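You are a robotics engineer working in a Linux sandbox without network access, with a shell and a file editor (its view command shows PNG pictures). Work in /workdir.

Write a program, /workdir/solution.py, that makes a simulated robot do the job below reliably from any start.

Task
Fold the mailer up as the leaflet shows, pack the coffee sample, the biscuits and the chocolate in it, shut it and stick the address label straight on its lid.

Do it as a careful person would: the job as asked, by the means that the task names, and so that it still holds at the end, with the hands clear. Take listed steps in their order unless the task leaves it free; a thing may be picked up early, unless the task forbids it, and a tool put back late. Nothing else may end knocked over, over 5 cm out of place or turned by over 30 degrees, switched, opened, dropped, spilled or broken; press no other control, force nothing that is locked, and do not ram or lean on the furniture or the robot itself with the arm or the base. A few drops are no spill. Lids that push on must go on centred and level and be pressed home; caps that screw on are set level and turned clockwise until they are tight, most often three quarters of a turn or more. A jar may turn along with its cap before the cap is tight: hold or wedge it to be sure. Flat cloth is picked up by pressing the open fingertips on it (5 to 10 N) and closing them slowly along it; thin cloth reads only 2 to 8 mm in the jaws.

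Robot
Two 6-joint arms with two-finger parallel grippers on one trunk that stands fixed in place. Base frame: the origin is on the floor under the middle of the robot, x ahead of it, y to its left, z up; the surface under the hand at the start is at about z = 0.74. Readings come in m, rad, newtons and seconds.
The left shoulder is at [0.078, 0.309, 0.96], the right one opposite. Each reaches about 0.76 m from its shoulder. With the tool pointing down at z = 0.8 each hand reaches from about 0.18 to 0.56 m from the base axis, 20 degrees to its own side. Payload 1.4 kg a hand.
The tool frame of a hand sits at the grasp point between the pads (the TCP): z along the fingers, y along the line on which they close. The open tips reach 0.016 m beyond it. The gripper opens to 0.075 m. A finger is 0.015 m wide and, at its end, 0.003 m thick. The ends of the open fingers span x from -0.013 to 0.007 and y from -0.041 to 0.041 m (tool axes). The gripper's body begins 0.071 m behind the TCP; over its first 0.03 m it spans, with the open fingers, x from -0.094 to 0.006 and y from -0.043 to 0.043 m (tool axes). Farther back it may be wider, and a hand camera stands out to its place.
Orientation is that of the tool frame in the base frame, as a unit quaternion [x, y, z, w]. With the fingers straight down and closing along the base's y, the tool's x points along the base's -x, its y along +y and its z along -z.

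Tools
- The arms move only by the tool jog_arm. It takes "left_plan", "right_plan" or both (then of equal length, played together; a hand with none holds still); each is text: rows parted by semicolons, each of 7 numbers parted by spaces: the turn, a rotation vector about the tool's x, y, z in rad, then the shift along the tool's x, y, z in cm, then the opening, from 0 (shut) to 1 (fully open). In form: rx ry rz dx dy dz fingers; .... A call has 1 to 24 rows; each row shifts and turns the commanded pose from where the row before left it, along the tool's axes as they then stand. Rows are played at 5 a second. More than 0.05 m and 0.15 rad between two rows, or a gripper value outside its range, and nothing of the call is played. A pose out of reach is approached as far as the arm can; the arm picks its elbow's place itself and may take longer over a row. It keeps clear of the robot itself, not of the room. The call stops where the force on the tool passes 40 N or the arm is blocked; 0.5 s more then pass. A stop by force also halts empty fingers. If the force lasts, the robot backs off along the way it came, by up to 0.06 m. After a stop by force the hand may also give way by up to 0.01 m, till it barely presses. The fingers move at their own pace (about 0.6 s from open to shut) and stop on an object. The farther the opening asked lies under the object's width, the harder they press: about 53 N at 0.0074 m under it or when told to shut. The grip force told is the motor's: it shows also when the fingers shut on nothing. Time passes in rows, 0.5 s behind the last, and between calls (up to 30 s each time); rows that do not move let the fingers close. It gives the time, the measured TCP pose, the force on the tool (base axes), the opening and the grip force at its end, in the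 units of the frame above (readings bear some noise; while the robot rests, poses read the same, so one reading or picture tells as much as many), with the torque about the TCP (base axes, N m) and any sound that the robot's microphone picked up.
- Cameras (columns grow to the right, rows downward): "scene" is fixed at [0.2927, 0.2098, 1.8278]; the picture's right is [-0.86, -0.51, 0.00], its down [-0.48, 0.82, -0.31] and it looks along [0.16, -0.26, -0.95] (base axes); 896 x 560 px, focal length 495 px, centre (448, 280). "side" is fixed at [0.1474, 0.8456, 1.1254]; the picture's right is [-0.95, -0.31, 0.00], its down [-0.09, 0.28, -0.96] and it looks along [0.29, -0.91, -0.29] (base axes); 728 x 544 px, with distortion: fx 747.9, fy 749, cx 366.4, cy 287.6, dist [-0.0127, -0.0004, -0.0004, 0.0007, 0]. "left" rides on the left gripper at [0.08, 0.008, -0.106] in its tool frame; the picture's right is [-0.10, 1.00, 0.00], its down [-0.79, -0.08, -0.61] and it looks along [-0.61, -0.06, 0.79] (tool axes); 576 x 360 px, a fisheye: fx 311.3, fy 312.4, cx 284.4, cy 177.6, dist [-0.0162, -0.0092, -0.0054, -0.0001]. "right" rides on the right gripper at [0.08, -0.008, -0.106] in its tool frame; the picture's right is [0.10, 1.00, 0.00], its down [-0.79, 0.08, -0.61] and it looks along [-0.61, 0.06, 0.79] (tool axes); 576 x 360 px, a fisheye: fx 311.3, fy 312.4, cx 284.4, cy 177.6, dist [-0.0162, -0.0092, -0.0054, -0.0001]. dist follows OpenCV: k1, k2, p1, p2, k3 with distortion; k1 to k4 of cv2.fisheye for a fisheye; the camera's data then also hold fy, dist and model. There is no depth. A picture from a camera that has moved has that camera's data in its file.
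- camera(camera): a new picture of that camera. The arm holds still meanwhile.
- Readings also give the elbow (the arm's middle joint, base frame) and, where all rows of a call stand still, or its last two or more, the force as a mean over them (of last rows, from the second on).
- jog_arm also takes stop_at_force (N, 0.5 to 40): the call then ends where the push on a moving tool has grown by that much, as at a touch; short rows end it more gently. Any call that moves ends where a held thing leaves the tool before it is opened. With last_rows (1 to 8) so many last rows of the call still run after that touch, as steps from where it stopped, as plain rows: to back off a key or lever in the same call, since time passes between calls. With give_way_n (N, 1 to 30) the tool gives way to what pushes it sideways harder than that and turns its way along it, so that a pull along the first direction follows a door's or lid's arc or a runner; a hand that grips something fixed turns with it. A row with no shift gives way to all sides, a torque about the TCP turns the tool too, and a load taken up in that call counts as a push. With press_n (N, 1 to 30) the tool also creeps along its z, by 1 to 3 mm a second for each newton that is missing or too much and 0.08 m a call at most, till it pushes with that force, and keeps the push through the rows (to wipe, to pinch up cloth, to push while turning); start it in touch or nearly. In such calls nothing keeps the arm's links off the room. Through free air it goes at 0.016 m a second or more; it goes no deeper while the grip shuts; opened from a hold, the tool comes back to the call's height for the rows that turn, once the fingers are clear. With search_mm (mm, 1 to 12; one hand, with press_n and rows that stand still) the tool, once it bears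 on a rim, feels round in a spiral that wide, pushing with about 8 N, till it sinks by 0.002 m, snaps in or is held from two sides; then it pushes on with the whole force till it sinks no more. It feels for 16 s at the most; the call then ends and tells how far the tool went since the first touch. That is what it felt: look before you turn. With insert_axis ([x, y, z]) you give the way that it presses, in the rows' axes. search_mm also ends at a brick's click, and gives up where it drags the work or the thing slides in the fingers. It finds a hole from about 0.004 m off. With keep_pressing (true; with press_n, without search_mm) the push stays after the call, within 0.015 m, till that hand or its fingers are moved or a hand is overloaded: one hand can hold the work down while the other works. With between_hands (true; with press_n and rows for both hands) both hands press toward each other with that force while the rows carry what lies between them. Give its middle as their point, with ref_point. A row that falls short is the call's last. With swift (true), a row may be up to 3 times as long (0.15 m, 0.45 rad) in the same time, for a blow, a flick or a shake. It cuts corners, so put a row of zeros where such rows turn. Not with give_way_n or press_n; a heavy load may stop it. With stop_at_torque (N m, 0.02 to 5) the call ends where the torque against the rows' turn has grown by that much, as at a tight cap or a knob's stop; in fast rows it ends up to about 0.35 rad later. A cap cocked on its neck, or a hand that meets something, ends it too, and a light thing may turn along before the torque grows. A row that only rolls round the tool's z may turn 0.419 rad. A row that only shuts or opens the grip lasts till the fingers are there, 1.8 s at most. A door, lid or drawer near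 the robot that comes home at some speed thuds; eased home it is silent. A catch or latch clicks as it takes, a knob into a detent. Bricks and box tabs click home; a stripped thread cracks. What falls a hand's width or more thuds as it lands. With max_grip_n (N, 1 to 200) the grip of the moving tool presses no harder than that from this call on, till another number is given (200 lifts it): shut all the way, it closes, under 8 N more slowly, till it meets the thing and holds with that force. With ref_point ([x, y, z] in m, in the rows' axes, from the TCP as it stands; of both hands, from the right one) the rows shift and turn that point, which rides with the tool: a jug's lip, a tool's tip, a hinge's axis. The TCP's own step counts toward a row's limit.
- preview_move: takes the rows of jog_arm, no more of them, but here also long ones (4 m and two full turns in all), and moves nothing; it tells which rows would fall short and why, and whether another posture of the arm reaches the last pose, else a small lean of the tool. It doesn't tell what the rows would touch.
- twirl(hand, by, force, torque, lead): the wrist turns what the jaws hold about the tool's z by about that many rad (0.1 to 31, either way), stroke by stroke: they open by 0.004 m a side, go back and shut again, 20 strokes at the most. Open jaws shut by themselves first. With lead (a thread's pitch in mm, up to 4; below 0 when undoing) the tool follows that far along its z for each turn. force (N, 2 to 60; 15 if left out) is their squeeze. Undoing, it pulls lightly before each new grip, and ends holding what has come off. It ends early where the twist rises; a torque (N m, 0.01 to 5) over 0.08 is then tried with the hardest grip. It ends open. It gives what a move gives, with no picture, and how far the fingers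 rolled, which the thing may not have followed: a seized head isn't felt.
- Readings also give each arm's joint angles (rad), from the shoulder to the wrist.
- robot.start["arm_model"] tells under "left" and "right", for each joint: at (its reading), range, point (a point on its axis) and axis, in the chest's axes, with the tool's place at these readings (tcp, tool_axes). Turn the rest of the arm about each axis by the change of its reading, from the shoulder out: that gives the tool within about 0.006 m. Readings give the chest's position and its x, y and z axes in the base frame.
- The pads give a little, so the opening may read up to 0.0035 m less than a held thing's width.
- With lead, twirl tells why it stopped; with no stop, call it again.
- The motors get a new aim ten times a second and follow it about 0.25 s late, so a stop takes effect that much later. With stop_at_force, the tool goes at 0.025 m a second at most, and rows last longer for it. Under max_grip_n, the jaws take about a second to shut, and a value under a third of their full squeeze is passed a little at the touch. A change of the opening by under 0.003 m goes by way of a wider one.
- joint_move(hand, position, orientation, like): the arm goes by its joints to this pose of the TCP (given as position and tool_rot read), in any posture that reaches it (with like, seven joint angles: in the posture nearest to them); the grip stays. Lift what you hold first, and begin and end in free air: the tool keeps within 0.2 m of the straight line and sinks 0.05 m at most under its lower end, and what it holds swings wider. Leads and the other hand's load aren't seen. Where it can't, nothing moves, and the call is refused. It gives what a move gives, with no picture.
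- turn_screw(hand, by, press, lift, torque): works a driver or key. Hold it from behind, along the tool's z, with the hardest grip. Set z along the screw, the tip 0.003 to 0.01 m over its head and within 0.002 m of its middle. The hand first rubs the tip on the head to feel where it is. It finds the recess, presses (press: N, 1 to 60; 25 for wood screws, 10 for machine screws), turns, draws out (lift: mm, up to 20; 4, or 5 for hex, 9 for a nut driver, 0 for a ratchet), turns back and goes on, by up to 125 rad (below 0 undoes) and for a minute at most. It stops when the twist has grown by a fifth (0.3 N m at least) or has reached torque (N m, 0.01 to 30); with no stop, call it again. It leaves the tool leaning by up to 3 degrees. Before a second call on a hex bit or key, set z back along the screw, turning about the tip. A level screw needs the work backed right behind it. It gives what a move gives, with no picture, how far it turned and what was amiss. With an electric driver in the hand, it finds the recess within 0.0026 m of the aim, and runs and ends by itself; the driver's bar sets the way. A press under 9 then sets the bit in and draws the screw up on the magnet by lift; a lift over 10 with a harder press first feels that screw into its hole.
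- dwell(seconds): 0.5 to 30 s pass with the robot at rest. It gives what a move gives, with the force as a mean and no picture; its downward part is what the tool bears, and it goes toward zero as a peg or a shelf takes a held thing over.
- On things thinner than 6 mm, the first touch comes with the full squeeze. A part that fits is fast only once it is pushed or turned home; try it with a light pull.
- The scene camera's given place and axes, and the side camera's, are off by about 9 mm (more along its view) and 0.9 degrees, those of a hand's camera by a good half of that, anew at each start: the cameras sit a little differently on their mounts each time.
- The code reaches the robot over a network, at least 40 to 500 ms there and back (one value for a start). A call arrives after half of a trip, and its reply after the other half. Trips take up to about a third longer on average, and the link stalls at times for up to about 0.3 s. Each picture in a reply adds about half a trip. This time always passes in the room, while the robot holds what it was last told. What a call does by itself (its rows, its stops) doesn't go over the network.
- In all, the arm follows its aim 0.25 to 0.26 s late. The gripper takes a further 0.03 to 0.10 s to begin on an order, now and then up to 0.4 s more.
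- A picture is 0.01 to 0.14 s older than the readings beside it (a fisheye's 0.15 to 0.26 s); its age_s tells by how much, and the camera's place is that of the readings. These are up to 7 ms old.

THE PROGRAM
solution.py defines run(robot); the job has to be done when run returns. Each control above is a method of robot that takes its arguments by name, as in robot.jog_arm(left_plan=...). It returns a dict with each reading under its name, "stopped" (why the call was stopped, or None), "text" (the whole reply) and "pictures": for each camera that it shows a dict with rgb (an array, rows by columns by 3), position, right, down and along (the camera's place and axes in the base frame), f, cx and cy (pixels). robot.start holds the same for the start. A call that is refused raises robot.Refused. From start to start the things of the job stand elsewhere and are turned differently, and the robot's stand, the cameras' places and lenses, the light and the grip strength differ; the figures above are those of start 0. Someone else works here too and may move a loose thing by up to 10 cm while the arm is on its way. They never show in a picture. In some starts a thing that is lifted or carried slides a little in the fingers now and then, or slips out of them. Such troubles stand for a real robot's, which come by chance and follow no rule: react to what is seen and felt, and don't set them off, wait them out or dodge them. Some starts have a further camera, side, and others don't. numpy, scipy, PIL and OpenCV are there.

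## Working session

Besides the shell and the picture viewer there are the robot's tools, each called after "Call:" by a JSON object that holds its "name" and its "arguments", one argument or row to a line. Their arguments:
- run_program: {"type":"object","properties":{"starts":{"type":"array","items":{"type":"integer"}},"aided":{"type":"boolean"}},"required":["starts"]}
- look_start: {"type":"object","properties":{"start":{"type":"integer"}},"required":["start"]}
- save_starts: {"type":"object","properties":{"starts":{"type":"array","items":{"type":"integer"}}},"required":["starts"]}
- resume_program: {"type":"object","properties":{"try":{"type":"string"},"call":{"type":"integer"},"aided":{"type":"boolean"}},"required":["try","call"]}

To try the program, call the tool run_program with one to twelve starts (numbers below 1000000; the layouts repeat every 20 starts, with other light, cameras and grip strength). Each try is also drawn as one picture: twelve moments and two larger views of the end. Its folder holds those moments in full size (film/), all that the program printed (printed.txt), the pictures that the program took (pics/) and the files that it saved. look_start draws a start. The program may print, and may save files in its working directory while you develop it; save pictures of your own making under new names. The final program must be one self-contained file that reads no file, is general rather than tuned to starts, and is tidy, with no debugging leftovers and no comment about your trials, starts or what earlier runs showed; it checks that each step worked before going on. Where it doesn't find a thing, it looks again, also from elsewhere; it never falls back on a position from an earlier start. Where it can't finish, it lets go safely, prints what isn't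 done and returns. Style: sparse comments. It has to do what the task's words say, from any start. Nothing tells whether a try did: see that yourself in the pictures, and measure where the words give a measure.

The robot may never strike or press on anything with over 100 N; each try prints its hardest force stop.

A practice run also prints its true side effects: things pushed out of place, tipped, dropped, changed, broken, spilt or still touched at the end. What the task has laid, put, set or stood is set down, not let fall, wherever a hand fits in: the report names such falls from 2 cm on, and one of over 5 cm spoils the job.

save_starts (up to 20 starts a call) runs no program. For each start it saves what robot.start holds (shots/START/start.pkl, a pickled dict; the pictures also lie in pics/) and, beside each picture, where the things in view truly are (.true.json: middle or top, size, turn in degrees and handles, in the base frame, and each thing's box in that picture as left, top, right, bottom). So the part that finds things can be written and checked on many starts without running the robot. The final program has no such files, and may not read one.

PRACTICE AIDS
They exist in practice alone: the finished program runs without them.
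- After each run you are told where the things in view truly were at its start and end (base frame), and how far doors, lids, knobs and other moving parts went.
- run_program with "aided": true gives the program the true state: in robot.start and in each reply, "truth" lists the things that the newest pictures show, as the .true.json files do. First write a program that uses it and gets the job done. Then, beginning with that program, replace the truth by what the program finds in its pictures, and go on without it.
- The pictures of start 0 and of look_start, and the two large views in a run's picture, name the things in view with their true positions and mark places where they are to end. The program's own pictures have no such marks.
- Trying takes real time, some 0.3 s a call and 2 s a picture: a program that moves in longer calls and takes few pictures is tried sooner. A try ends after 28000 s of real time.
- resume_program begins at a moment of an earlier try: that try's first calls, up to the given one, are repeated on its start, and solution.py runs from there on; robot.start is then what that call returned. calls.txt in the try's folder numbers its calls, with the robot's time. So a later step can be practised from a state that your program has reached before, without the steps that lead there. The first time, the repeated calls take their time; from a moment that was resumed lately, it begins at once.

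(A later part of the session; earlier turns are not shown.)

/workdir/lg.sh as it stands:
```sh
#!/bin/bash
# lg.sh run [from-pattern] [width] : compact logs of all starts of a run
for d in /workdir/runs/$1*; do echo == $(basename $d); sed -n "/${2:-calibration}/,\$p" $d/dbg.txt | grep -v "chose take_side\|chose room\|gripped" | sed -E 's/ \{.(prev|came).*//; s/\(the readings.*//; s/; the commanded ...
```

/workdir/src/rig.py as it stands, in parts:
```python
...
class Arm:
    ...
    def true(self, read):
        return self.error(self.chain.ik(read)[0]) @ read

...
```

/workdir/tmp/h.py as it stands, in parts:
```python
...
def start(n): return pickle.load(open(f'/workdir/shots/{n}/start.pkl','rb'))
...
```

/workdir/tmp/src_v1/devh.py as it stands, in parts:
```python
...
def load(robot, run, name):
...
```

View /workdir/tmp/m.png

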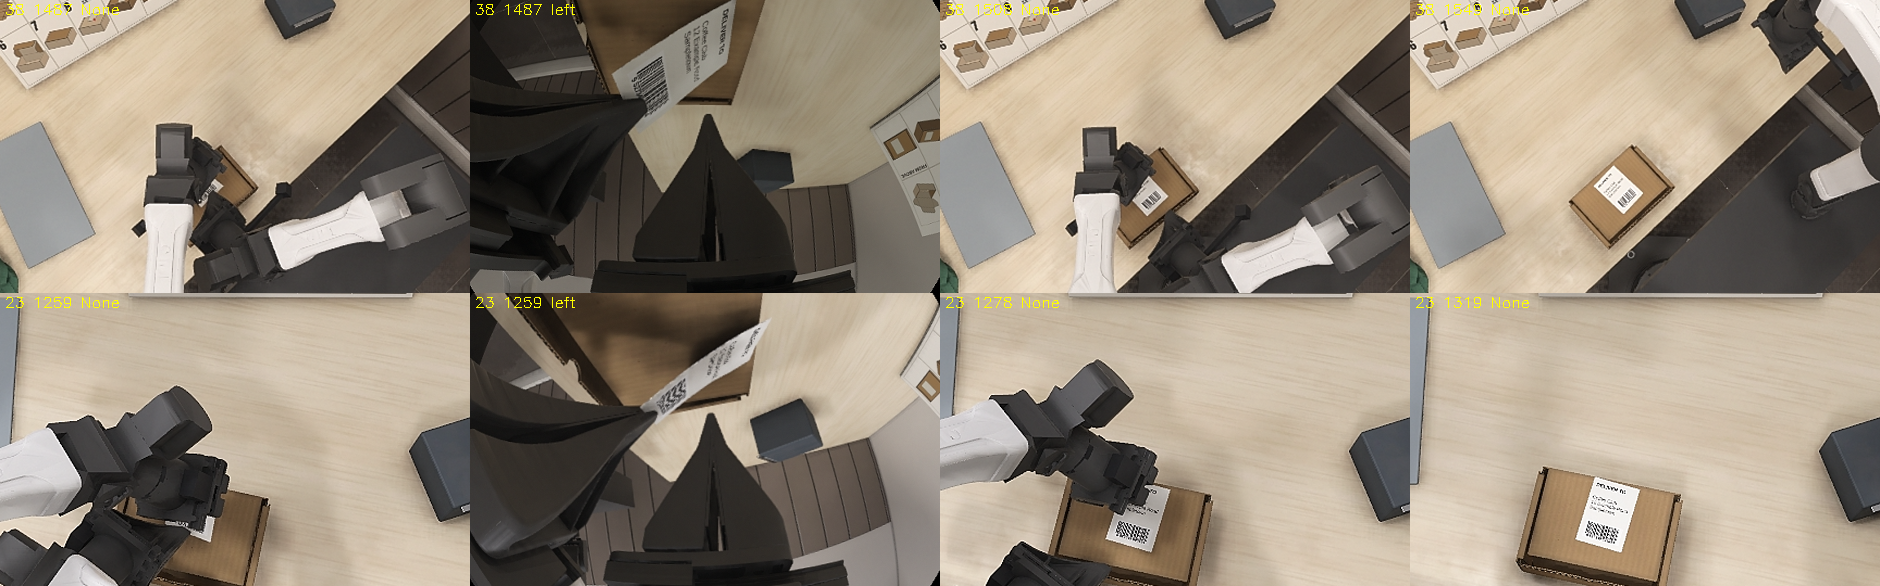

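```bash
cd /workdir; for s in 24 29 38 23; do ./lg.sh 082_start$s "CHECKPOINT close" 200; done; cat tmp/ld.py tmp/ob.py
```

```text
== 082_start24
[1260] CHECKPOINT close t=1716 real=4342 pics=219
[1261] MISHAP the label is not on the lid the left hand has no room (beam)
[1264] see (0.332 -0.040 -3) err [0.8 1.3] -0.2 702/747 Rfear=83/90
[1265] MISHAP the label is not on the lid the left hand has no room (beam)
[1268] see (0.332 -0.040 -3) err [0.8 1.2] -0.2 692/737 Rfear=83/90
[1269] MISHAP the label is not on the lid the left hand has no room (beam)
[1272] see (0.332 -0.040 -3) err [0.8 1.3] -0.2 703/745 Rfear=83/90
[1273] MISHAP the label is not on the lid the left hand has no room (beam)
[1276] see (0.332 -0.040 -3) err [0.8 1.3] -0.2 709/752 Rfear=83/90
[1277] MISHAP the label is not on the lid the left hand has no room (beam)
[1280] see (0.332 -0.040 -3) err [0.8 1.2] -0.1 703/743 Rfear=83/90
[1280] STAGE FAILED the label is not on the lid (the left hand has no room (beam))
[1283] see (0.333 -0.041 -3) err [1.2 0.3] -0.3 769/805 back=90 lid=87 front=89 Louter=88 Ltop=78/80 Linner=99 Router=91/90 Rinner=99/99 tuck=88 Lfear=86 Lbear=86 Lwing=79 Rfear=85/90 Rbear=82/90 Rwin
[1283] chose finish 0 (0.360 -0.040 0) lack 0.0
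[1284] chose <lambda> 0 right 52 0 90 lack 0.0
[1316] label r tip [-27. 0.4 1.3] miss [-0.5 0.4 1.3] w 21.7 f [0. -1. 2.]
[1335] see (0.333 -0.042 -3) err [1.4 -1.] 0.2 322/367 lid=87/93 Lwing=79/101
[1345] see (0.332 -0.042 -3) err [1.1 -1.1] 0.1 189/203 lid=87/93 Lwing=79/101
[1345] held label 0.99
[1345] label miss [-2.8 1.3 -2.2] [-0.6 -0. 0.7]
[1349] see (0.333 -0.042 -3) err [1.3 -1.] 0.1 203/216 lid=87/93 Lwing=79/101
[1349] held label 0.99
[1349] label miss [-1.8 -3.6 -1.4] [0. 0. -0.]
[1356] see (0.332 -0.042 -3) err [1.1 -0.9] 0.2 187/203 lid=87/93 Lwing=79/101
[1356] held label 0.96
[1356] label miss [1.1 0.1 0.9] [-0.1 -0. 0.2]
[1377] see (0.331 -0.041 -3) err [1.1 -1.] 0.4 330/360 lid=87/93 Lwing=79/101
[1377] chose smooth_label 0 left lack 0.0
[1413] see (0.330 -0.039 -2) err [0.3 0.3] 0.1 553/692 Rbear=82/90
[1413] label on lid (array([10.8, -1.7]), np.float64(-0.34870846620310575))
[1413] CHECKPOINT stick_label t=1975 real=4893 pics=260
[1413] END real=4893 pics=260
== 082_start29
[1275] CHECKPOINT close t=1857 real=4429 pics=230
[1276] chose <lambda> 0 right 52 0 90 lack 0.0
[1298] label r tip [-27.5 0.5 -1.1] miss [-1. 0.5 -1.1] w 21.9 f [2. 1. -1.]
[1332] held label 0.91
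[1332] label miss [-3.3 3. -2.6] [-0.2 0. 0.3]
[1338] held label 0.90
[1338] label miss [0.8 1. 0.7] [-0.1 -0. 0.1]
[1358] chose smooth_label 0 left lack 0.0
[1398] label on lid (array([3.5, -4.4]), np.float64(-1.0392183651326012))
[1398] CHECKPOINT stick_label t=2036 real=4786 pics=245
[1398] END real=4786 pics=245
== 082_start38
[1402] CHECKPOINT close t=1508 real=3697 pics=236
[1403] chose <lambda> 4 right 45 0 90 lack 1.5
[1428] label r tip [-25.9 0.1 0.8] miss [0.6 0.1 0.8] w 22.3 f [-5. 1. 2.]
[1450] see (0.333 -0.029 -2) err [1. 4.3] -0.5 228/315
[1459] see (0.332 -0.028 -2) err [0.6 4.6] -0.6 159/166
[1459] held label 0.95
[1459] label miss [-1.5 10.4 -1.5] [1.3 0. -1.3]
[1469] see (0.332 -0.028 -2) err [0.6 4.5] -0.5 151/164
[1469] held label 0.92
[1469] label miss [0.2 -0.2 0.2] [1.1 -0. -1.1]
[1479] see (0.332 -0.028 -2) err [0.6 4.7] -0.5 151/162
[1479] held label 0.89
[1479] label miss [0.6 2.8 0.6] [0.2 0. -0.2]
[1487] see (0.332 -0.028 -2) err [0.6 4.7] -0.5 150/166
[1487] held label 0.86
[1487] label miss [-0.7 -0.5 -0.7] [0.5 0. -0.5]
[1508] see (0.331 -0.027 -4) err [3.1 4.] -0.2 259/300
[1508] chose smooth_label 0 left lack 0.4
[1549] see (0.326 -0.042 -1) err [6.1 -0.4] -1.2 435/602 lid=94/99
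[1549] label on lid (array([8.4, -2.4]), np.float64(4.604811105187076))
[1549] CHECKPOINT stick_label t=1664 real=4076 pics=255
[1549] END real=4076 pics=255
== 082_start23
import sys, pickle, os, types, glob, numpy as np
os.environ['OMP_NUM_THREADS']='1'; os.chdir('/workdir/tmp')
sol = types.ModuleType('sol'); sys.modules['sol'] = sol
exec(compile(open(os.environ.get('SOL', '/workdir/solution.py')).read(), 'solution.py', 'exec'), sol.__dict__)
sol.note = lambda *a: print(*[("%.2f" % x if isinstance(x, float) else x) for x in a], flush=True)
globals().update({k: v for k, v in sol.__dict__.items() if not k.startswith('__')})
def ck(run, name):
    job = pickle.load(open(glob.glob(f'/workdir/runs/{run}*')[0] + f'/ck_{name}.pkl', 'rb'))[1]
    return job
def obs(run, n):
    V, frame, guess, parts, F, A, truth, off = pickle.load(open(glob.glob(f'/workdir/runs/{run}*')[0] + '/obs_%04d.pkl' % n, 'rb'))
    views = []
    for d in V:
        v = sol.View.__new__(sol.View); v.__dict__.update(d); v.rgb = cv2.imdecode(d['png'], 1); v.prepare(d['balls']); views.append(v)
    return views, frame, guess, parts, F, A, truth
def steps_of(job, arm, steps):
    F = inv(job.frame)
    for s in steps:
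        T = F @ s.pose; r = arm.as_read(s.pose); C = F @ arm.true(arm.bent(r, np.array(s.push, float)) @ r)
        print('tip', apply(T, TIP) * 1e3, 'cmd', apply(C, TIP) * 1e3, 'z', T[:3, 2] * 100, 'y', T[:3, 1] * 100, 'q', np.degrees(arm.chain.ik(r)[0]).round())
import sys,pickle,glob,cv2,numpy as np
# ob.py out cols width run:obs[:views] ...
ims=[]
for a in sys.argv[3:]:
    p=a.split(':'); d=glob.glob('/workdir/runs/'+p[0]+'*')[0]
    V=pickle.load(open(d+'/obs_%04d.pkl'%int(p[1]),'rb'))[0]
    for k,v in enumerate(V):
        if len(p)>2 and str(k) not in p[2]: continue
        im=cv2.imdecode(v['png'],1)[...,::-1]
        if v['hand'] is None: im=im[130:400,260:692]
        w=int(sys.argv[2]); im=cv2.resize(np.ascontiguousarray(im),(w,w*5//8),interpolation=cv2.INTER_CUBIC)
        cv2.putText(im,p[0][-2:]+' '+p[1]+' '+str(v['hand']),(4,14),0,0.5,(0,255,255),1); ims.append(im)
c=int(sys.argv[1])
while len(ims)%c: ims.append(0*ims[0])
cv2.imwrite('/workdir/tmp/m.png',np.vstack([np.hstack(ims[i:i+c]) for i in range(0,len(ims),c)]))
```

```bash
cd /workdir/tmp; cat > t1.py <<'E'
from ld import *
for run, lo in (('082_start24',1330),('082_start29',1300),('082_start38',1440),('082_start23',1240)):
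    print(run)
    for f in sorted(glob.glob(f'/workdir/runs/{run}*/obs_*.pkl')):
        n=int(f[-8:-4])
        if n<lo: continue
        V, frame, guess, parts, F, A, truth, off = pickle.load(open(f,'rb'))
        L=truth.get('address label'); M=truth.get('mailer')
        print(n, [v['hand'] for v in V], 'L', L and (np.round(np.array(L['centre'])*1e3), L['yaw'], L.get('tilt'), np.round(np.array(L['size'])*1e3)), 'M', M and (np.round(np.array(M['centre'])*1e3), M['yaw']))
print(L)
E
python3 t1.py; cd ..; ./lg.sh 082_start23 "^.12[0-9][0-9]" 200
```

```text
082_start24
1335 [None, 'left', 'right'] L (array([349., -41., 889.]), -93.0, 44, array([60., 85.,  0.])) M (array([338., -40., 741.]), -93.0)
1345 [None, 'left'] L (array([349., -38., 853.]), -92.0, 44, array([60., 85.,  0.])) M (array([338., -40., 741.]), -93.0)
1349 [None, 'left'] L (array([350., -42., 851.]), -93.0, 45, array([60., 85.,  0.])) M (array([338., -40., 741.]), -93.0)
1356 [None, 'left'] L (array([354., -38., 852.]), -93.0, 45, array([60., 85.,  0.])) M (array([338., -40., 741.]), -93.0)
1377 [None, 'left', 'right'] L (array([342., -40., 812.]), -93.0, 2, array([60., 85.,  0.])) M (array([337., -39., 741.]), -93.0)
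1413 [None, 'left', 'right'] L (array([348., -40., 812.]), -93.0, 2, array([60., 85.,  0.])) M (array([336., -38., 741.]), -92.0)
082_start29
1320 [None, 'left', 'right'] L (array([347., -27., 884.]), -92.0, 44, array([60., 85.,  0.])) M (array([335., -26., 741.]), -92.0)
1332 [None, 'left'] L (array([347., -27., 845.]), -93.0, 44, array([60., 85.,  0.])) M (array([335., -26., 741.]), -92.0)
1338 [None, 'left'] L (array([351., -28., 846.]), -93.0, 44, array([60., 85.,  0.])) M (array([335., -26., 741.]), -92.0)
1358 [None, 'left', 'right'] L (array([341., -30., 812.]), -93.0, 2, array([60., 85.,  0.])) M (array([334., -26., 741.]), -92.0)
1398 [None, 'left', 'right'] L (array([340., -32., 812.]), -93.0, 2, array([60., 85.,  0.])) M (array([334., -27., 741.]), -92.0)
082_start38
1450 [None, 'left', 'right'] L (array([342., -31., 878.]), -92.0, 48, array([60., 85.,  0.])) M (array([334., -35., 741.]), -92.0)
1459 [None, 'left'] L (array([347., -23., 843.]), -92.0, 44, array([60., 85.,  0.])) M (array([334., -35., 741.]), -92.0)
1469 [None, 'left'] L (array([349., -35., 843.]), -91.0, 44, array([60., 85.,  0.])) M (array([334., -35., 741.]), -92.0)
1479 [None, 'left'] L (array([349., -34., 843.]), -89.0, 43, array([60., 85.,  0.])) M (array([334., -35., 741.]), -92.0)
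1487 [None, 'left'] L (array([347., -37., 844.]), -89.0, 45, array([60., 85.,  0.])) M (array([334., -35., 741.]), -92.0)
1508 [None, 'left', 'right'] L (array([342., -37., 813.]), -90.0, 2, array([60., 85.,  0.])) M (array([330., -33., 741.]), -94.0)
1549 [None, 'left', 'right'] L (array([338., -47., 812.]), -86.0, 2, array([60., 85.,  0.])) M (array([322., -44., 741.]), -90.0)
082_start23
1248 [None, 'left', 'right'] L (array([341., -33., 869.]), -96.0, 52, array([60., 85.,  0.])) M (array([328., -34., 741.]), -90.0)
1259 [None, 'left'] L (array([355., -36., 840.]), -96.0, 32, array([60., 85.,  0.])) M (array([328., -34., 741.]), -90.0)
1278 [None, 'left', 'right'] L (array([355., -42., 813.]), -94.0, 2, array([60., 85.,  0.])) M (array([332., -37., 741.]), -90.0)
1319 [None, 'left', 'right'] L (array([355., -41., 813.]), -94.0, 2, array([60., 85.,  0.])) M (array([332., -36., 741.]), -90.0)
{'name': 'address label', 'centre': [0.355, -0.041, 0.813], 'size': [0.06, 0.085, 0.0], 'yaw': -94.0, 'tilt': 2, 'foot_top_z': [0.81, 0.815]}
== 082_start23
[1200] probe home [-2.9 -0.9] lid=99 tuck=80 back=84 front=86
[1212] see (0.337 -0.038 -0) err [2.3 0.3] -0.1 586/686 lid=56 tuck=102 back=86 Rtop=78/83
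[1212] STAGE FAILED the lid is not shut (it did not take)
[1215] see (0.333 -0.039 -0) err [-1.7 -0.8] -0.2 696/789 back=82 lid=110 front=88 Louter=89 Ltop=83/82 Linner=100 Router=90/90 Rtop=86/83 Rinner=101/96 tuck=113 Lfear=112 Lbear=112 Lwing=66 Rfear=87/
[1215] chose finish 0 (0.333 -0.039 -0) lack 4.2
[1216] chose <lambda> 22 right 45 -24 90 lack 8.6
[1216] plan peel_label fetch right lack 4.2 beam choice 0
[1230] label r tip [-26.7 -0.5 -0.1] miss [-0.2 -0.5 -0.1] w 22.2 f [-4. 0. -1.]
[1233] plan lay_label transfer right lack 4.2 beam choice 0
[1248] see (0.333 -0.038 -0) err [-2.1 -0.1] -0.0 343/438 lid=110/99 Lwing=66/98 tuck=113/80 Lbear=112/90
[1248] plan lay_label transfer right lack 4.5 beam choice 0
[1259] see (0.333 -0.038 -1) err [-1.6 -0.1] -0.3 168/254 lid=110/99 tuck=113/80 Lwing=66/98 Lfear=112/90
[1259] held label 0.36
[1259] plan lay_label transfer right lack 4.3 beam choice 0
[1278] see (0.338 -0.041 0) err [-0.8 -0.6] 0.4 334/414 lid=110/99 tuck=113/80 Lwing=66/98 Lbear=112/90 Lfear=112/90
[1278] chose smooth_label 0 left lack 0.0
[1319] see (0.338 -0.041 0) err [-0.9 -1.5] 0.7 640/814 Rinner=101/96
[1319] label on lid (array([13.5, -3.3]), np.float64(-4.200793665513622))
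[1319] CHECKPOINT stick_label t=1465 real=3767 pics=247
[1319] END real=3767 pics=247
```

```bash
cd /workdir; cat > tmp/t2.py <<'E'
import glob,json,pickle,numpy as np
for d in sorted(glob.glob('/workdir/shots/*'),key=lambda s:int(s.split('/')[-1])):
    T={}
    for f in glob.glob(d+'/pics/*.true.json'):
        j=json.load(open(f))
        for t in (j if isinstance(j,list) else j.get('things',j)): T[t['name']]=t
    r=[np.hypot(T[n]['centre'][0]-.06,T[n]['centre'][1]-.3) for n in ('coffee sample','biscuits','chocolate')]
    b=[t for n,t in T.items() if 'board' in n or 'tray' in n]
    lf=[t for n,t in T.items() if 'leaf' in n]
    s=pickle.load(open(d+'/start.pkl','rb'))
    print(d.split('/')[-1], np.round(r,3), b and (b[0]['centre'][:2], b[0]['yaw']), 'M',T['mailer']['centre'][:2],T['mailer']['yaw']+90,'leaf',lf and lf[0]['centre'][:2], 'cam',np.round(s['pictures']['scene']['position'],2))
print(list(T))
E
python3 tmp/t2.py; ./lg.sh 082_start26 "CHECKPOINT fold_side_.*" 160 | sed -n '/chose pack/,/CHECKPOINT pack/p'
```

```text
0 [0.546 0.529 0.517] [] M [0.339, -0.143] -5.0 leaf [] cam [0.29 0.21 1.83]
1 [0.23  0.325 0.417] [] M [0.3, -0.044] 12.0 leaf [] cam [0.25 0.16 1.83]
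2 [0.373 0.468 0.559] [] M [0.31, -0.223] -26.0 leaf [] cam [0.21 0.26 1.79]
3 [0.517 0.422 0.332] [] M [0.389, -0.06] 21.0 leaf [] cam [0.19 0.18 1.85]
4 [0.348 0.442 0.532] [] M [0.418, -0.133] 5.0 leaf [] cam [0.24 0.03 1.85]
5 [0.556 0.462 0.369] [] M [0.358, -0.097] 35.0 leaf [] cam [0.38 0.16 1.92]
6 [0.463 0.555 0.648] [] M [0.3, -0.075] -33.0 leaf [] cam [0.07 0.21 2.17]
7 [0.438 0.53  0.622] [] M [0.322, -0.022] -24.0 leaf [] cam [0.27 0.35 1.82]
8 [0.276 0.367 0.458] ([0.421, 0.369], -94.0) M [0.344, -0.008] -19.0 leaf [] cam [-0.02  0.34  2.09]
9 [0.554 0.461 0.369] [] M [0.292, -0.099] 27.0 leaf [] cam [0.08 0.02 1.82]
10 [0.556 0.463 0.372] [] M [0.414, -0.094] 6.0 leaf [] cam [0.12 0.26 2.16]
11 [0.471 0.56  0.652] [] M [0.346, -0.016] 17.0 leaf [] cam [ 0.25 -0.01  1.83]
12 [0.345 0.435 0.525] [] M [0.44, -0.053] 4.0 leaf [] cam [0.   0.2  2.12]
13 [0.598 0.503 0.411] [] M [0.343, -0.146] 26.0 leaf [] cam [0.06 0.23 2.13]
14 [0.544 0.527 0.516] [] M [0.398, -0.143] 9.0 leaf [] cam [0.24 0.18 1.82]
15 [0.379 0.473 0.563] [] M [0.329, -0.136] 6.0 leaf [] cam [0.18 0.1  1.86]
16 [0.378 0.472 0.565] [] M [0.439, -0.052] 21.0 leaf [] cam [0.11 0.13 2.2 ]
17 [0.533 0.439 0.347] [] M [0.341, -0.033] -11.0 leaf [] cam [0.21 0.02 1.83]
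18 [0.684 0.589 0.497] [] M [0.405, -0.13] -21.0 leaf [] cam [0.2  0.36 2.14]
19 [0.378 0.474 0.565] ([0.527, 0.377], -80.0) M [0.437, 0.015] 25.0 leaf [] cam [0.22 0.17 1.85]
22 [0.373 0.468 0.559] [] M [0.31, -0.223] -26.0 leaf [] cam [0.26 0.22 1.81]
31 [0.471 0.56  0.652] [] M [0.346, -0.016] 17.0 leaf [] cam [0.23 0.1  1.83]
38 [0.683 0.589 0.497] [] M [0.405, -0.13] -21.0 leaf [] cam [0.24 0.07 1.85]
['mailer', 'coffee sample', 'mailer inside', 'biscuits', 'chocolate', 'address label', 'mailer front wall', 'mailer right front ear', 'mailer right outer wall', 'mailer left front ear', 'mailer right wall top', 'mailer left outer wall', 'mailer back wall', 'mailer right inner wall', 'mailer right back ear', 'mailer left wall top']
[666] chose pack 0 (0.345 -0.035 0) lack 0.0
[699] see (0.345 -0.036 -0) err [1.1 -0.4] -0.7 516/629 back=85/84
[702] chose stow 0 coffee sample left False lack 0.0
[703] chose stow 0 coffee sample left False lack 0.0
[761] laid l tip [-3.5 3.3 10.1] miss [-3.5 3.3 3.3] w 53.1 f [-0. 3. 13.]
[776] chose stow 2 biscuits left True lack 0.4
[777] chose stow 2 biscuits left True lack 0.4
[853] laid l tip [-0.8 1.1 23.7] miss [-0.8 1.1 1.7] w 49.8 f [-4. 4. 8.]
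[859] see (0.343 -0.037 0) err [1.7 -0.5] -0.3 354/374 Rinner=100/95
[866] see (0.343 -0.036 0) err [1.9 0.4] -0.2 627/732 Rinner=100/95
[867] chose stow 1 chocolate left True lack 0.2
[868] chose stow 2 chocolate left True lack 0.4
[947] see (0.344 -0.037 0) err [2. -0.4] -0.3 139/147 Rinner=100/95
[960] laid l tip [-1. 1.7 40.3] miss [-1. 1.7 2.3] w 44.8 f [-4. 5. 9.]
[966] see (0.344 -0.037 0) err [2. -0.4] -0.3 365/378 Rinner=100/95
[973] see (0.344 -0.036 0) err [1.9 0.5] -0.2 633/729 Rinner=100/95
[973] CHECKPOINT pack t=1133 real=2866 pics=164
```

Call:
{"name": "save_starts", "arguments": {
  "starts": [26,35,46,55,66,75,86,95,106,115]
}}

```text
shots/26: start.pkl, pics/000_scene.true.json, pics/000_right.true.json, pics/000_left.true.json, pics/000_side.true.json
shots/35: start.pkl, pics/000_scene.true.json, pics/000_right.true.json, pics/000_left.true.json, pics/000_side.true.json
shots/46: start.pkl, pics/000_scene.true.json, pics/000_right.true.json, pics/000_left.true.json, pics/000_side.true.json
shots/55: start.pkl, pics/000_scene.true.json, pics/000_right.true.json, pics/000_left.true.json, pics/000_side.true.json
shots/66: start.pkl, pics/000_scene.true.json, pics/000_right.true.json, pics/000_left.true.json, pics/000_side.true.json
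shots/75: start.pkl, pics/000_scene.true.json, pics/000_right.true.json, pics/000_left.true.json, pics/000_side.true.json
shots/86: start.pkl, pics/000_scene.true.json, pics/000_right.true.json, pics/000_left.true.json, pics/000_side.true.json
shots/95: start.pkl, pics/000_scene.true.json, pics/000_right.true.json, pics/000_left.true.json, pics/000_side.true.json
shots/106: start.pkl, pics/000_scene.true.json, pics/000_right.true.json, pics/000_left.true.json, pics/000_side.true.json
shots/115: start.pkl, pics/000_scene.true.json, pics/000_right.true.json, pics/000_left.true.json, pics/000_side.true.json
```

```bash
cd /workdir; ./lg.sh 082_start38 "CHECKPOINT fold_side_.*" 160 | sed -n '/chose pack/,/CHECKPOINT pack/p'; cd tmp; cat > t1.py <<'E'
from ld import *
for run, lo, hi in (('082_start38',700,1150),('082_start26',690,975)):
    print(run); last=None
    for f in sorted(glob.glob(f'/workdir/runs/{run}*/obs_*.pkl')):
        n=int(f[-8:-4])
        if n<lo or n>hi: continue
        V, frame, guess, parts, F, A, truth, off = pickle.load(open(f,'rb'))
        s=[(k[:5],t['centre'],t['yaw']) for k,t in truth.items() if not k.startswith(('mailer','address'))]
        if s!=last: print(n,s)
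        last=s
E
python3 t1.py; cd ..; python3 tmp/t2.py | tail -12; ls runs/082_start38*/; cat runs/082_start38*/printed.txt | tail -20
```

```text
[743] chose pack 0 (0.345 -0.035 0) lack 0.0
[753] see (0.394 -0.034 0) err [1.8 -0.3] 0.2 257/354 tuck=5/-0
[781] see (0.346 -0.033 -0) err [2.1 -0.3] -0.2 384/561 back=85/83 tuck=5/-0
[784] chose stow 2 chocolate left False lack 0.4
[785] chose stow 0 chocolate left False lack 0.0
[826] see (0.345 -0.033 -0) err [1.9 0.3] -0.5 158/187 tuck=5/-0
[843] laid l tip [-3.1 1.6 5.6] miss [-3.1 1.6 -1.2] w 44.0 f [-4. 4. 4.]
[856] see (0.343 -0.035 -0) err [1. 0.6] -0.3 750/906 tuck=5/-0
[858] chose stow 2 biscuits left True lack 0.4
[859] chose stow 2 biscuits left True lack 0.4
[946] laid l tip [-2.7 2.9 21.3] miss [-2.7 2.9 0.3] w 50.0 f [-3. 3. 5.]
[959] see (0.343 -0.035 -0) err [1.1 0.7] -0.3 754/892 tuck=5/-0
[960] chose stow 1 coffee sample left True lack 0.2
[961] chose stow 2 coffee sample left True lack 0.4
[1000] MISHAP the coffee sample is not packed the coffee sample is not to be seen
[1005] see (0.343 -0.035 -0) err [1. 0.7] -0.3 747/882 tuck=5/-0
[1006] chose stow 2 coffee sample left True lack 0.4
[1018] MISHAP the coffee sample is not packed the coffee sample is not to be seen
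[1023] see (0.343 -0.035 -0) err [1.1 0.7] -0.3 733/868 tuck=5/-0
[1024] chose stow 2 coffee sample left True lack 0.4
[1146] laid l tip [-2.2 2.5 36.8] miss [-2.2 2.5 -0.2] w 53.3 f [1. -2. 4.]
[1159] see (0.343 -0.035 -0) err [1. 0.5] -0.3 772/886 tuck=5/-0
[1159] CHECKPOINT pack t=1223 real=3008 pics=194
082_start38
701 [('coffe', [0.736, 0.2, 0.756], 79.0), ('biscu', [0.645, 0.228, 0.756], 70.0), ('choco', [0.554, 0.245, 0.756], 78.0)]
31 [0.471 0.56  0.652] [] M [0.346, -0.016] 17.0 leaf [] cam [0.23 0.1  1.83]
35 [0.379 0.473 0.563] [] M [0.329, -0.136] 6.0 leaf [] cam [0.1  0.03 1.85]
38 [0.683 0.589 0.497] [] M [0.405, -0.13] -21.0 leaf [] cam [0.24 0.07 1.85]
46 [0.463 0.555 0.647] [] M [0.3, -0.075] -33.0 leaf [] cam [0.18 0.09 1.85]
55 [0.379 0.473 0.563] [] M [0.329, -0.136] 6.0 leaf [] cam [ 0.13 -0.02  1.86]
66 [0.463 0.555 0.647] [] M [0.3, -0.075] -33.0 leaf [] cam [0.08 0.09 1.85]
75 [0.379 0.473 0.563] [] M [0.329, -0.136] 6.0 leaf [] cam [0.06 0.04 1.87]
86 [0.463 0.555 0.648] [] M [0.3, -0.075] -33.0 leaf [] cam [0.17 0.1  1.84]
95 [0.379 0.473 0.563] [] M [0.329, -0.136] 6.0 leaf [] cam [0.44 0.08 1.89]
106 [0.463 0.555 0.647] [] M [0.3, -0.075] -33.0 leaf [] cam [0.23 0.05 1.86]
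115 [0.379 0.473 0.563] [] M [0.329, -0.136] 6.0 leaf [] cam [ 0.01 -0.08  2.18]
['mailer', 'coffee sample', 'mailer inside', 'biscuits', 'chocolate', 'address label', 'green t-shirt', 'mailer front wall', 'mailer right front ear', 'mailer right outer wall', 'mailer back wall', 'mailer left front ear', 'mailer left outer wall', 'mailer right wall top', 'mailer right back ear', 'mailer left back ear']
calls.txt
ck_bend_tuck_left.pkl
ck_cal.pkl
ck_close.pkl
ck_fold_back.pkl
ck_fold_back_ear_left_left.pkl
ck_fold_front_right.pkl
ck_fold_side_left.pkl
ck_fold_side_right.pkl
ck_pack.pkl
ck_stick_label.pkl
dbg.txt
film
film.png
obs_0066.pkl
obs_0088.pkl
obs_0104.pkl
obs_0123.pkl
obs_0146.pkl
obs_0166.pkl
obs_0177.pkl
obs_0199.pkl
obs_0223.pkl
obs_0239.pkl
obs_0250.pkl
obs_0282.pkl
obs_0288.pkl
obs_0304.pkl
obs_0313.pkl
obs_0323.pkl
obs_0354.pkl
obs_0374.pkl
obs_0390.pkl
obs_0410.pkl
obs_0428.pkl
obs_0452.pkl
obs_0464.pkl
obs_0482.pkl
obs_0509.pkl
obs_0521.pkl
obs_0540.pkl
obs_0552.pkl
obs_0595.pkl
obs_0628.pkl
obs_0631.pkl
obs_0643.pkl
obs_0653.pkl
obs_0675.pkl
obs_0701.pkl
obs_0730.pkl
obs_0742.pkl
obs_0753.pkl
obs_0781.pkl
obs_0826.pkl
obs_0849.pkl
obs_0856.pkl
obs_0929.pkl
obs_0952.pkl
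obs_0959.pkl
obs_1005.pkl
obs_1023.pkl
obs_1128.pkl
obs_1152.pkl
obs_1159.pkl
obs_1167.pkl
obs_1187.pkl
obs_1208.pkl
obs_1226.pkl
obs_1240.pkl
obs_1259.pkl
obs_1277.pkl
obs_1299.pkl
obs_1319.pkl
obs_1329.pkl
obs_1373.pkl
obs_1402.pkl
obs_1450.pkl
obs_1459.pkl
obs_1469.pkl
obs_1479.pkl
obs_1487.pkl
obs_1508.pkl
obs_1549.pkl
pics
printed.txt
solution.pyTraceback (most recent call last):
  File "/workdir/tmp/t1.py", line 8, in <module>
    s=[(k[:5],t['centre'],t['yaw']) for k,t in truth.items() if not k.startswith(('mailer','address'))]
                          ~^^^^^^^
KeyError: 'yaw'
```

```bash
cd /workdir/tmp; sed -i "s/t\['yaw'\])/t.get('yaw'))/" t1.py; python3 t1.py | cut -c1-260; cd ..; ls runs/082_start38*/pics | awk -F_ '$1>955 && $1<1130' | tr '\n' ' '
```

```text
082_start38
701 [('coffe', [0.736, 0.2, 0.756], 79.0), ('biscu', [0.645, 0.228, 0.756], 70.0), ('choco', [0.554, 0.245, 0.756], 78.0)]
742 [('coffe', [0.736, 0.2, 0.756], 79.0), ('biscu', [0.645, 0.228, 0.756], 70.0), ('choco', [0.554, 0.245, 0.756], 78.0), ('label', [0.514, -0.503, 0.777], -107.0), ('green', [0.552, 0.483, 0.784], None)]
753 [('coffe', [0.736, 0.2, 0.756], 79.0), ('biscu', [0.645, 0.228, 0.756], 70.0), ('choco', [0.554, 0.245, 0.756], 78.0)]
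826 [('coffe', [0.736, 0.2, 0.756], 79.0), ('biscu', [0.645, 0.228, 0.756], 70.0), ('choco', [0.345, -0.033, 0.853], -90.0)]
849 [('coffe', [0.736, 0.2, 0.756], 79.0), ('biscu', [0.645, 0.228, 0.756], 70.0), ('choco', [0.339, -0.029, 0.751], -90.0)]
856 [('coffe', [0.736, 0.2, 0.756], 79.0), ('biscu', [0.645, 0.228, 0.756], 70.0), ('choco', [0.339, -0.029, 0.751], -90.0), ('label', [0.514, -0.503, 0.777], -107.0), ('green', [0.552, 0.483, 0.784], None)]
929 [('coffe', [0.736, 0.2, 0.756], 79.0), ('biscu', [0.343, -0.036, 0.848], -90.0), ('choco', [0.339, -0.029, 0.751], -90.0)]
952 [('coffe', [0.736, 0.2, 0.756], 79.0), ('biscu', [0.341, -0.031, 0.767], -90.0), ('choco', [0.339, -0.029, 0.751], -90.0)]
959 [('coffe', [0.736, 0.2, 0.756], 79.0), ('biscu', [0.341, -0.031, 0.767], -90.0), ('choco', [0.339, -0.029, 0.751], -90.0), ('label', [0.514, -0.503, 0.777], -107.0), ('green', [0.552, 0.483, 0.784], None)]
1005 [('coffe', [0.704, 0.206, 0.756], 79.0), ('biscu', [0.341, -0.031, 0.767], -90.0), ('choco', [0.339, -0.029, 0.751], -90.0), ('label', [0.514, -0.503, 0.777], -107.0), ('green', [0.552, 0.483, 0.784], None)]
1128 [('coffe', [0.343, -0.037, 0.849], -90.0), ('biscu', [0.341, -0.031, 0.767], -90.0), ('choco', [0.339, -0.029, 0.751], -90.0)]
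082_start26
699 [('coffe', [0.523, 0.312, 0.756], -99.0), ('biscu', [0.615, 0.287, 0.756], -108.0), ('choco', [0.707, 0.274, 0.756], -100.0)]
747 [('coffe', [0.337, -0.033, 0.846], 91.0), ('biscu', [0.615, 0.287, 0.756], -108.0), ('choco', [0.707, 0.274, 0.756], -100.0)]
767 [('coffe', [0.333, -0.031, 0.751], 91.0), ('biscu', [0.615, 0.287, 0.756], -108.0), ('choco', [0.707, 0.274, 0.756], -100.0)]
774 [('coffe', [0.333, -0.031, 0.751], 91.0), ('biscu', [0.615, 0.287, 0.756], -108.0), ('choco', [0.707, 0.274, 0.756], -100.0), ('label', [0.421, -0.429, 0.777], -83.0), ('green', [0.453, 0.533, 0.784], None)]
841 [('coffe', [0.333, -0.031, 0.751], 91.0), ('biscu', [0.334, -0.037, 0.844], 88.0), ('choco', [0.707, 0.274, 0.756], -100.0)]
859 [('coffe', [0.333, -0.031, 0.751], 92.0), ('biscu', [0.335, -0.038, 0.768], 88.0), ('choco', [0.707, 0.274, 0.756], -100.0)]
866 [('coffe', [0.333, -0.031, 0.751], 92.0), ('biscu', [0.335, -0.038, 0.768], 88.0), ('choco', [0.707, 0.274, 0.756], -100.0), ('label', [0.421, -0.429, 0.777], -83.0), ('green', [0.453, 0.533, 0.784], None)]
947 [('coffe', [0.333, -0.031, 0.751], 92.0), ('biscu', [0.335, -0.038, 0.768], 88.0), ('choco', [0.336, -0.037, 0.85], 90.0)]
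966 [('coffe', [0.333, -0.031, 0.751], 92.0), ('biscu', [0.335, -0.038, 0.768], 88.0), ('choco', [0.336, -0.036, 0.784], 90.0)]
973 [('coffe', [0.333, -0.031, 0.751], 92.0), ('biscu', [0.335, -0.038, 0.768], 88.0), ('choco', [0.336, -0.036, 0.784], 90.0), ('label', [0.421, -0.429, 0.777], -83.0), ('green', [0.452, 0.533, 0.784], None), ('gift ', [0.479, 0.314, 0.744], -106.0)]
1009_left.json 1009_left.png 1037_left.json 1037_left.png 1038_scene.json 1038_scene.png 1041_scene.json 1041_scene.png 1042_left.json 1042_left.png 1043_right.json 1043_right.png 1044_scene.json 1044_scene.png 1055_left.json 1055_left.png 1056_scene.json 1056_scene.png 1059_scene.json 1059_scene.png 1060_left.json 1060_left.png 1061_right.json 1061_right.png 1062_scene.json 1062_scene.png 1073_left.json 1073_left.png 1082_left.json 1082_left.png 1092_left.json 1092_left.png 1103_left.json 1103_left.png 966_scene.json 966_scene.png 967_left.json 967_left.png 988_scene.json 988_scene.png 989_left.json 989_left.png 990_right.json 990_right.png 991_scene.json 991_scene.png 994_scene.json 994_scene.png 995_scene.json 995_scene.png 996_left.json 996_left.png 997_right.json 997_right.png 998_scene.json 998_scene.png 999_scene.json 999_scene.png 
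```

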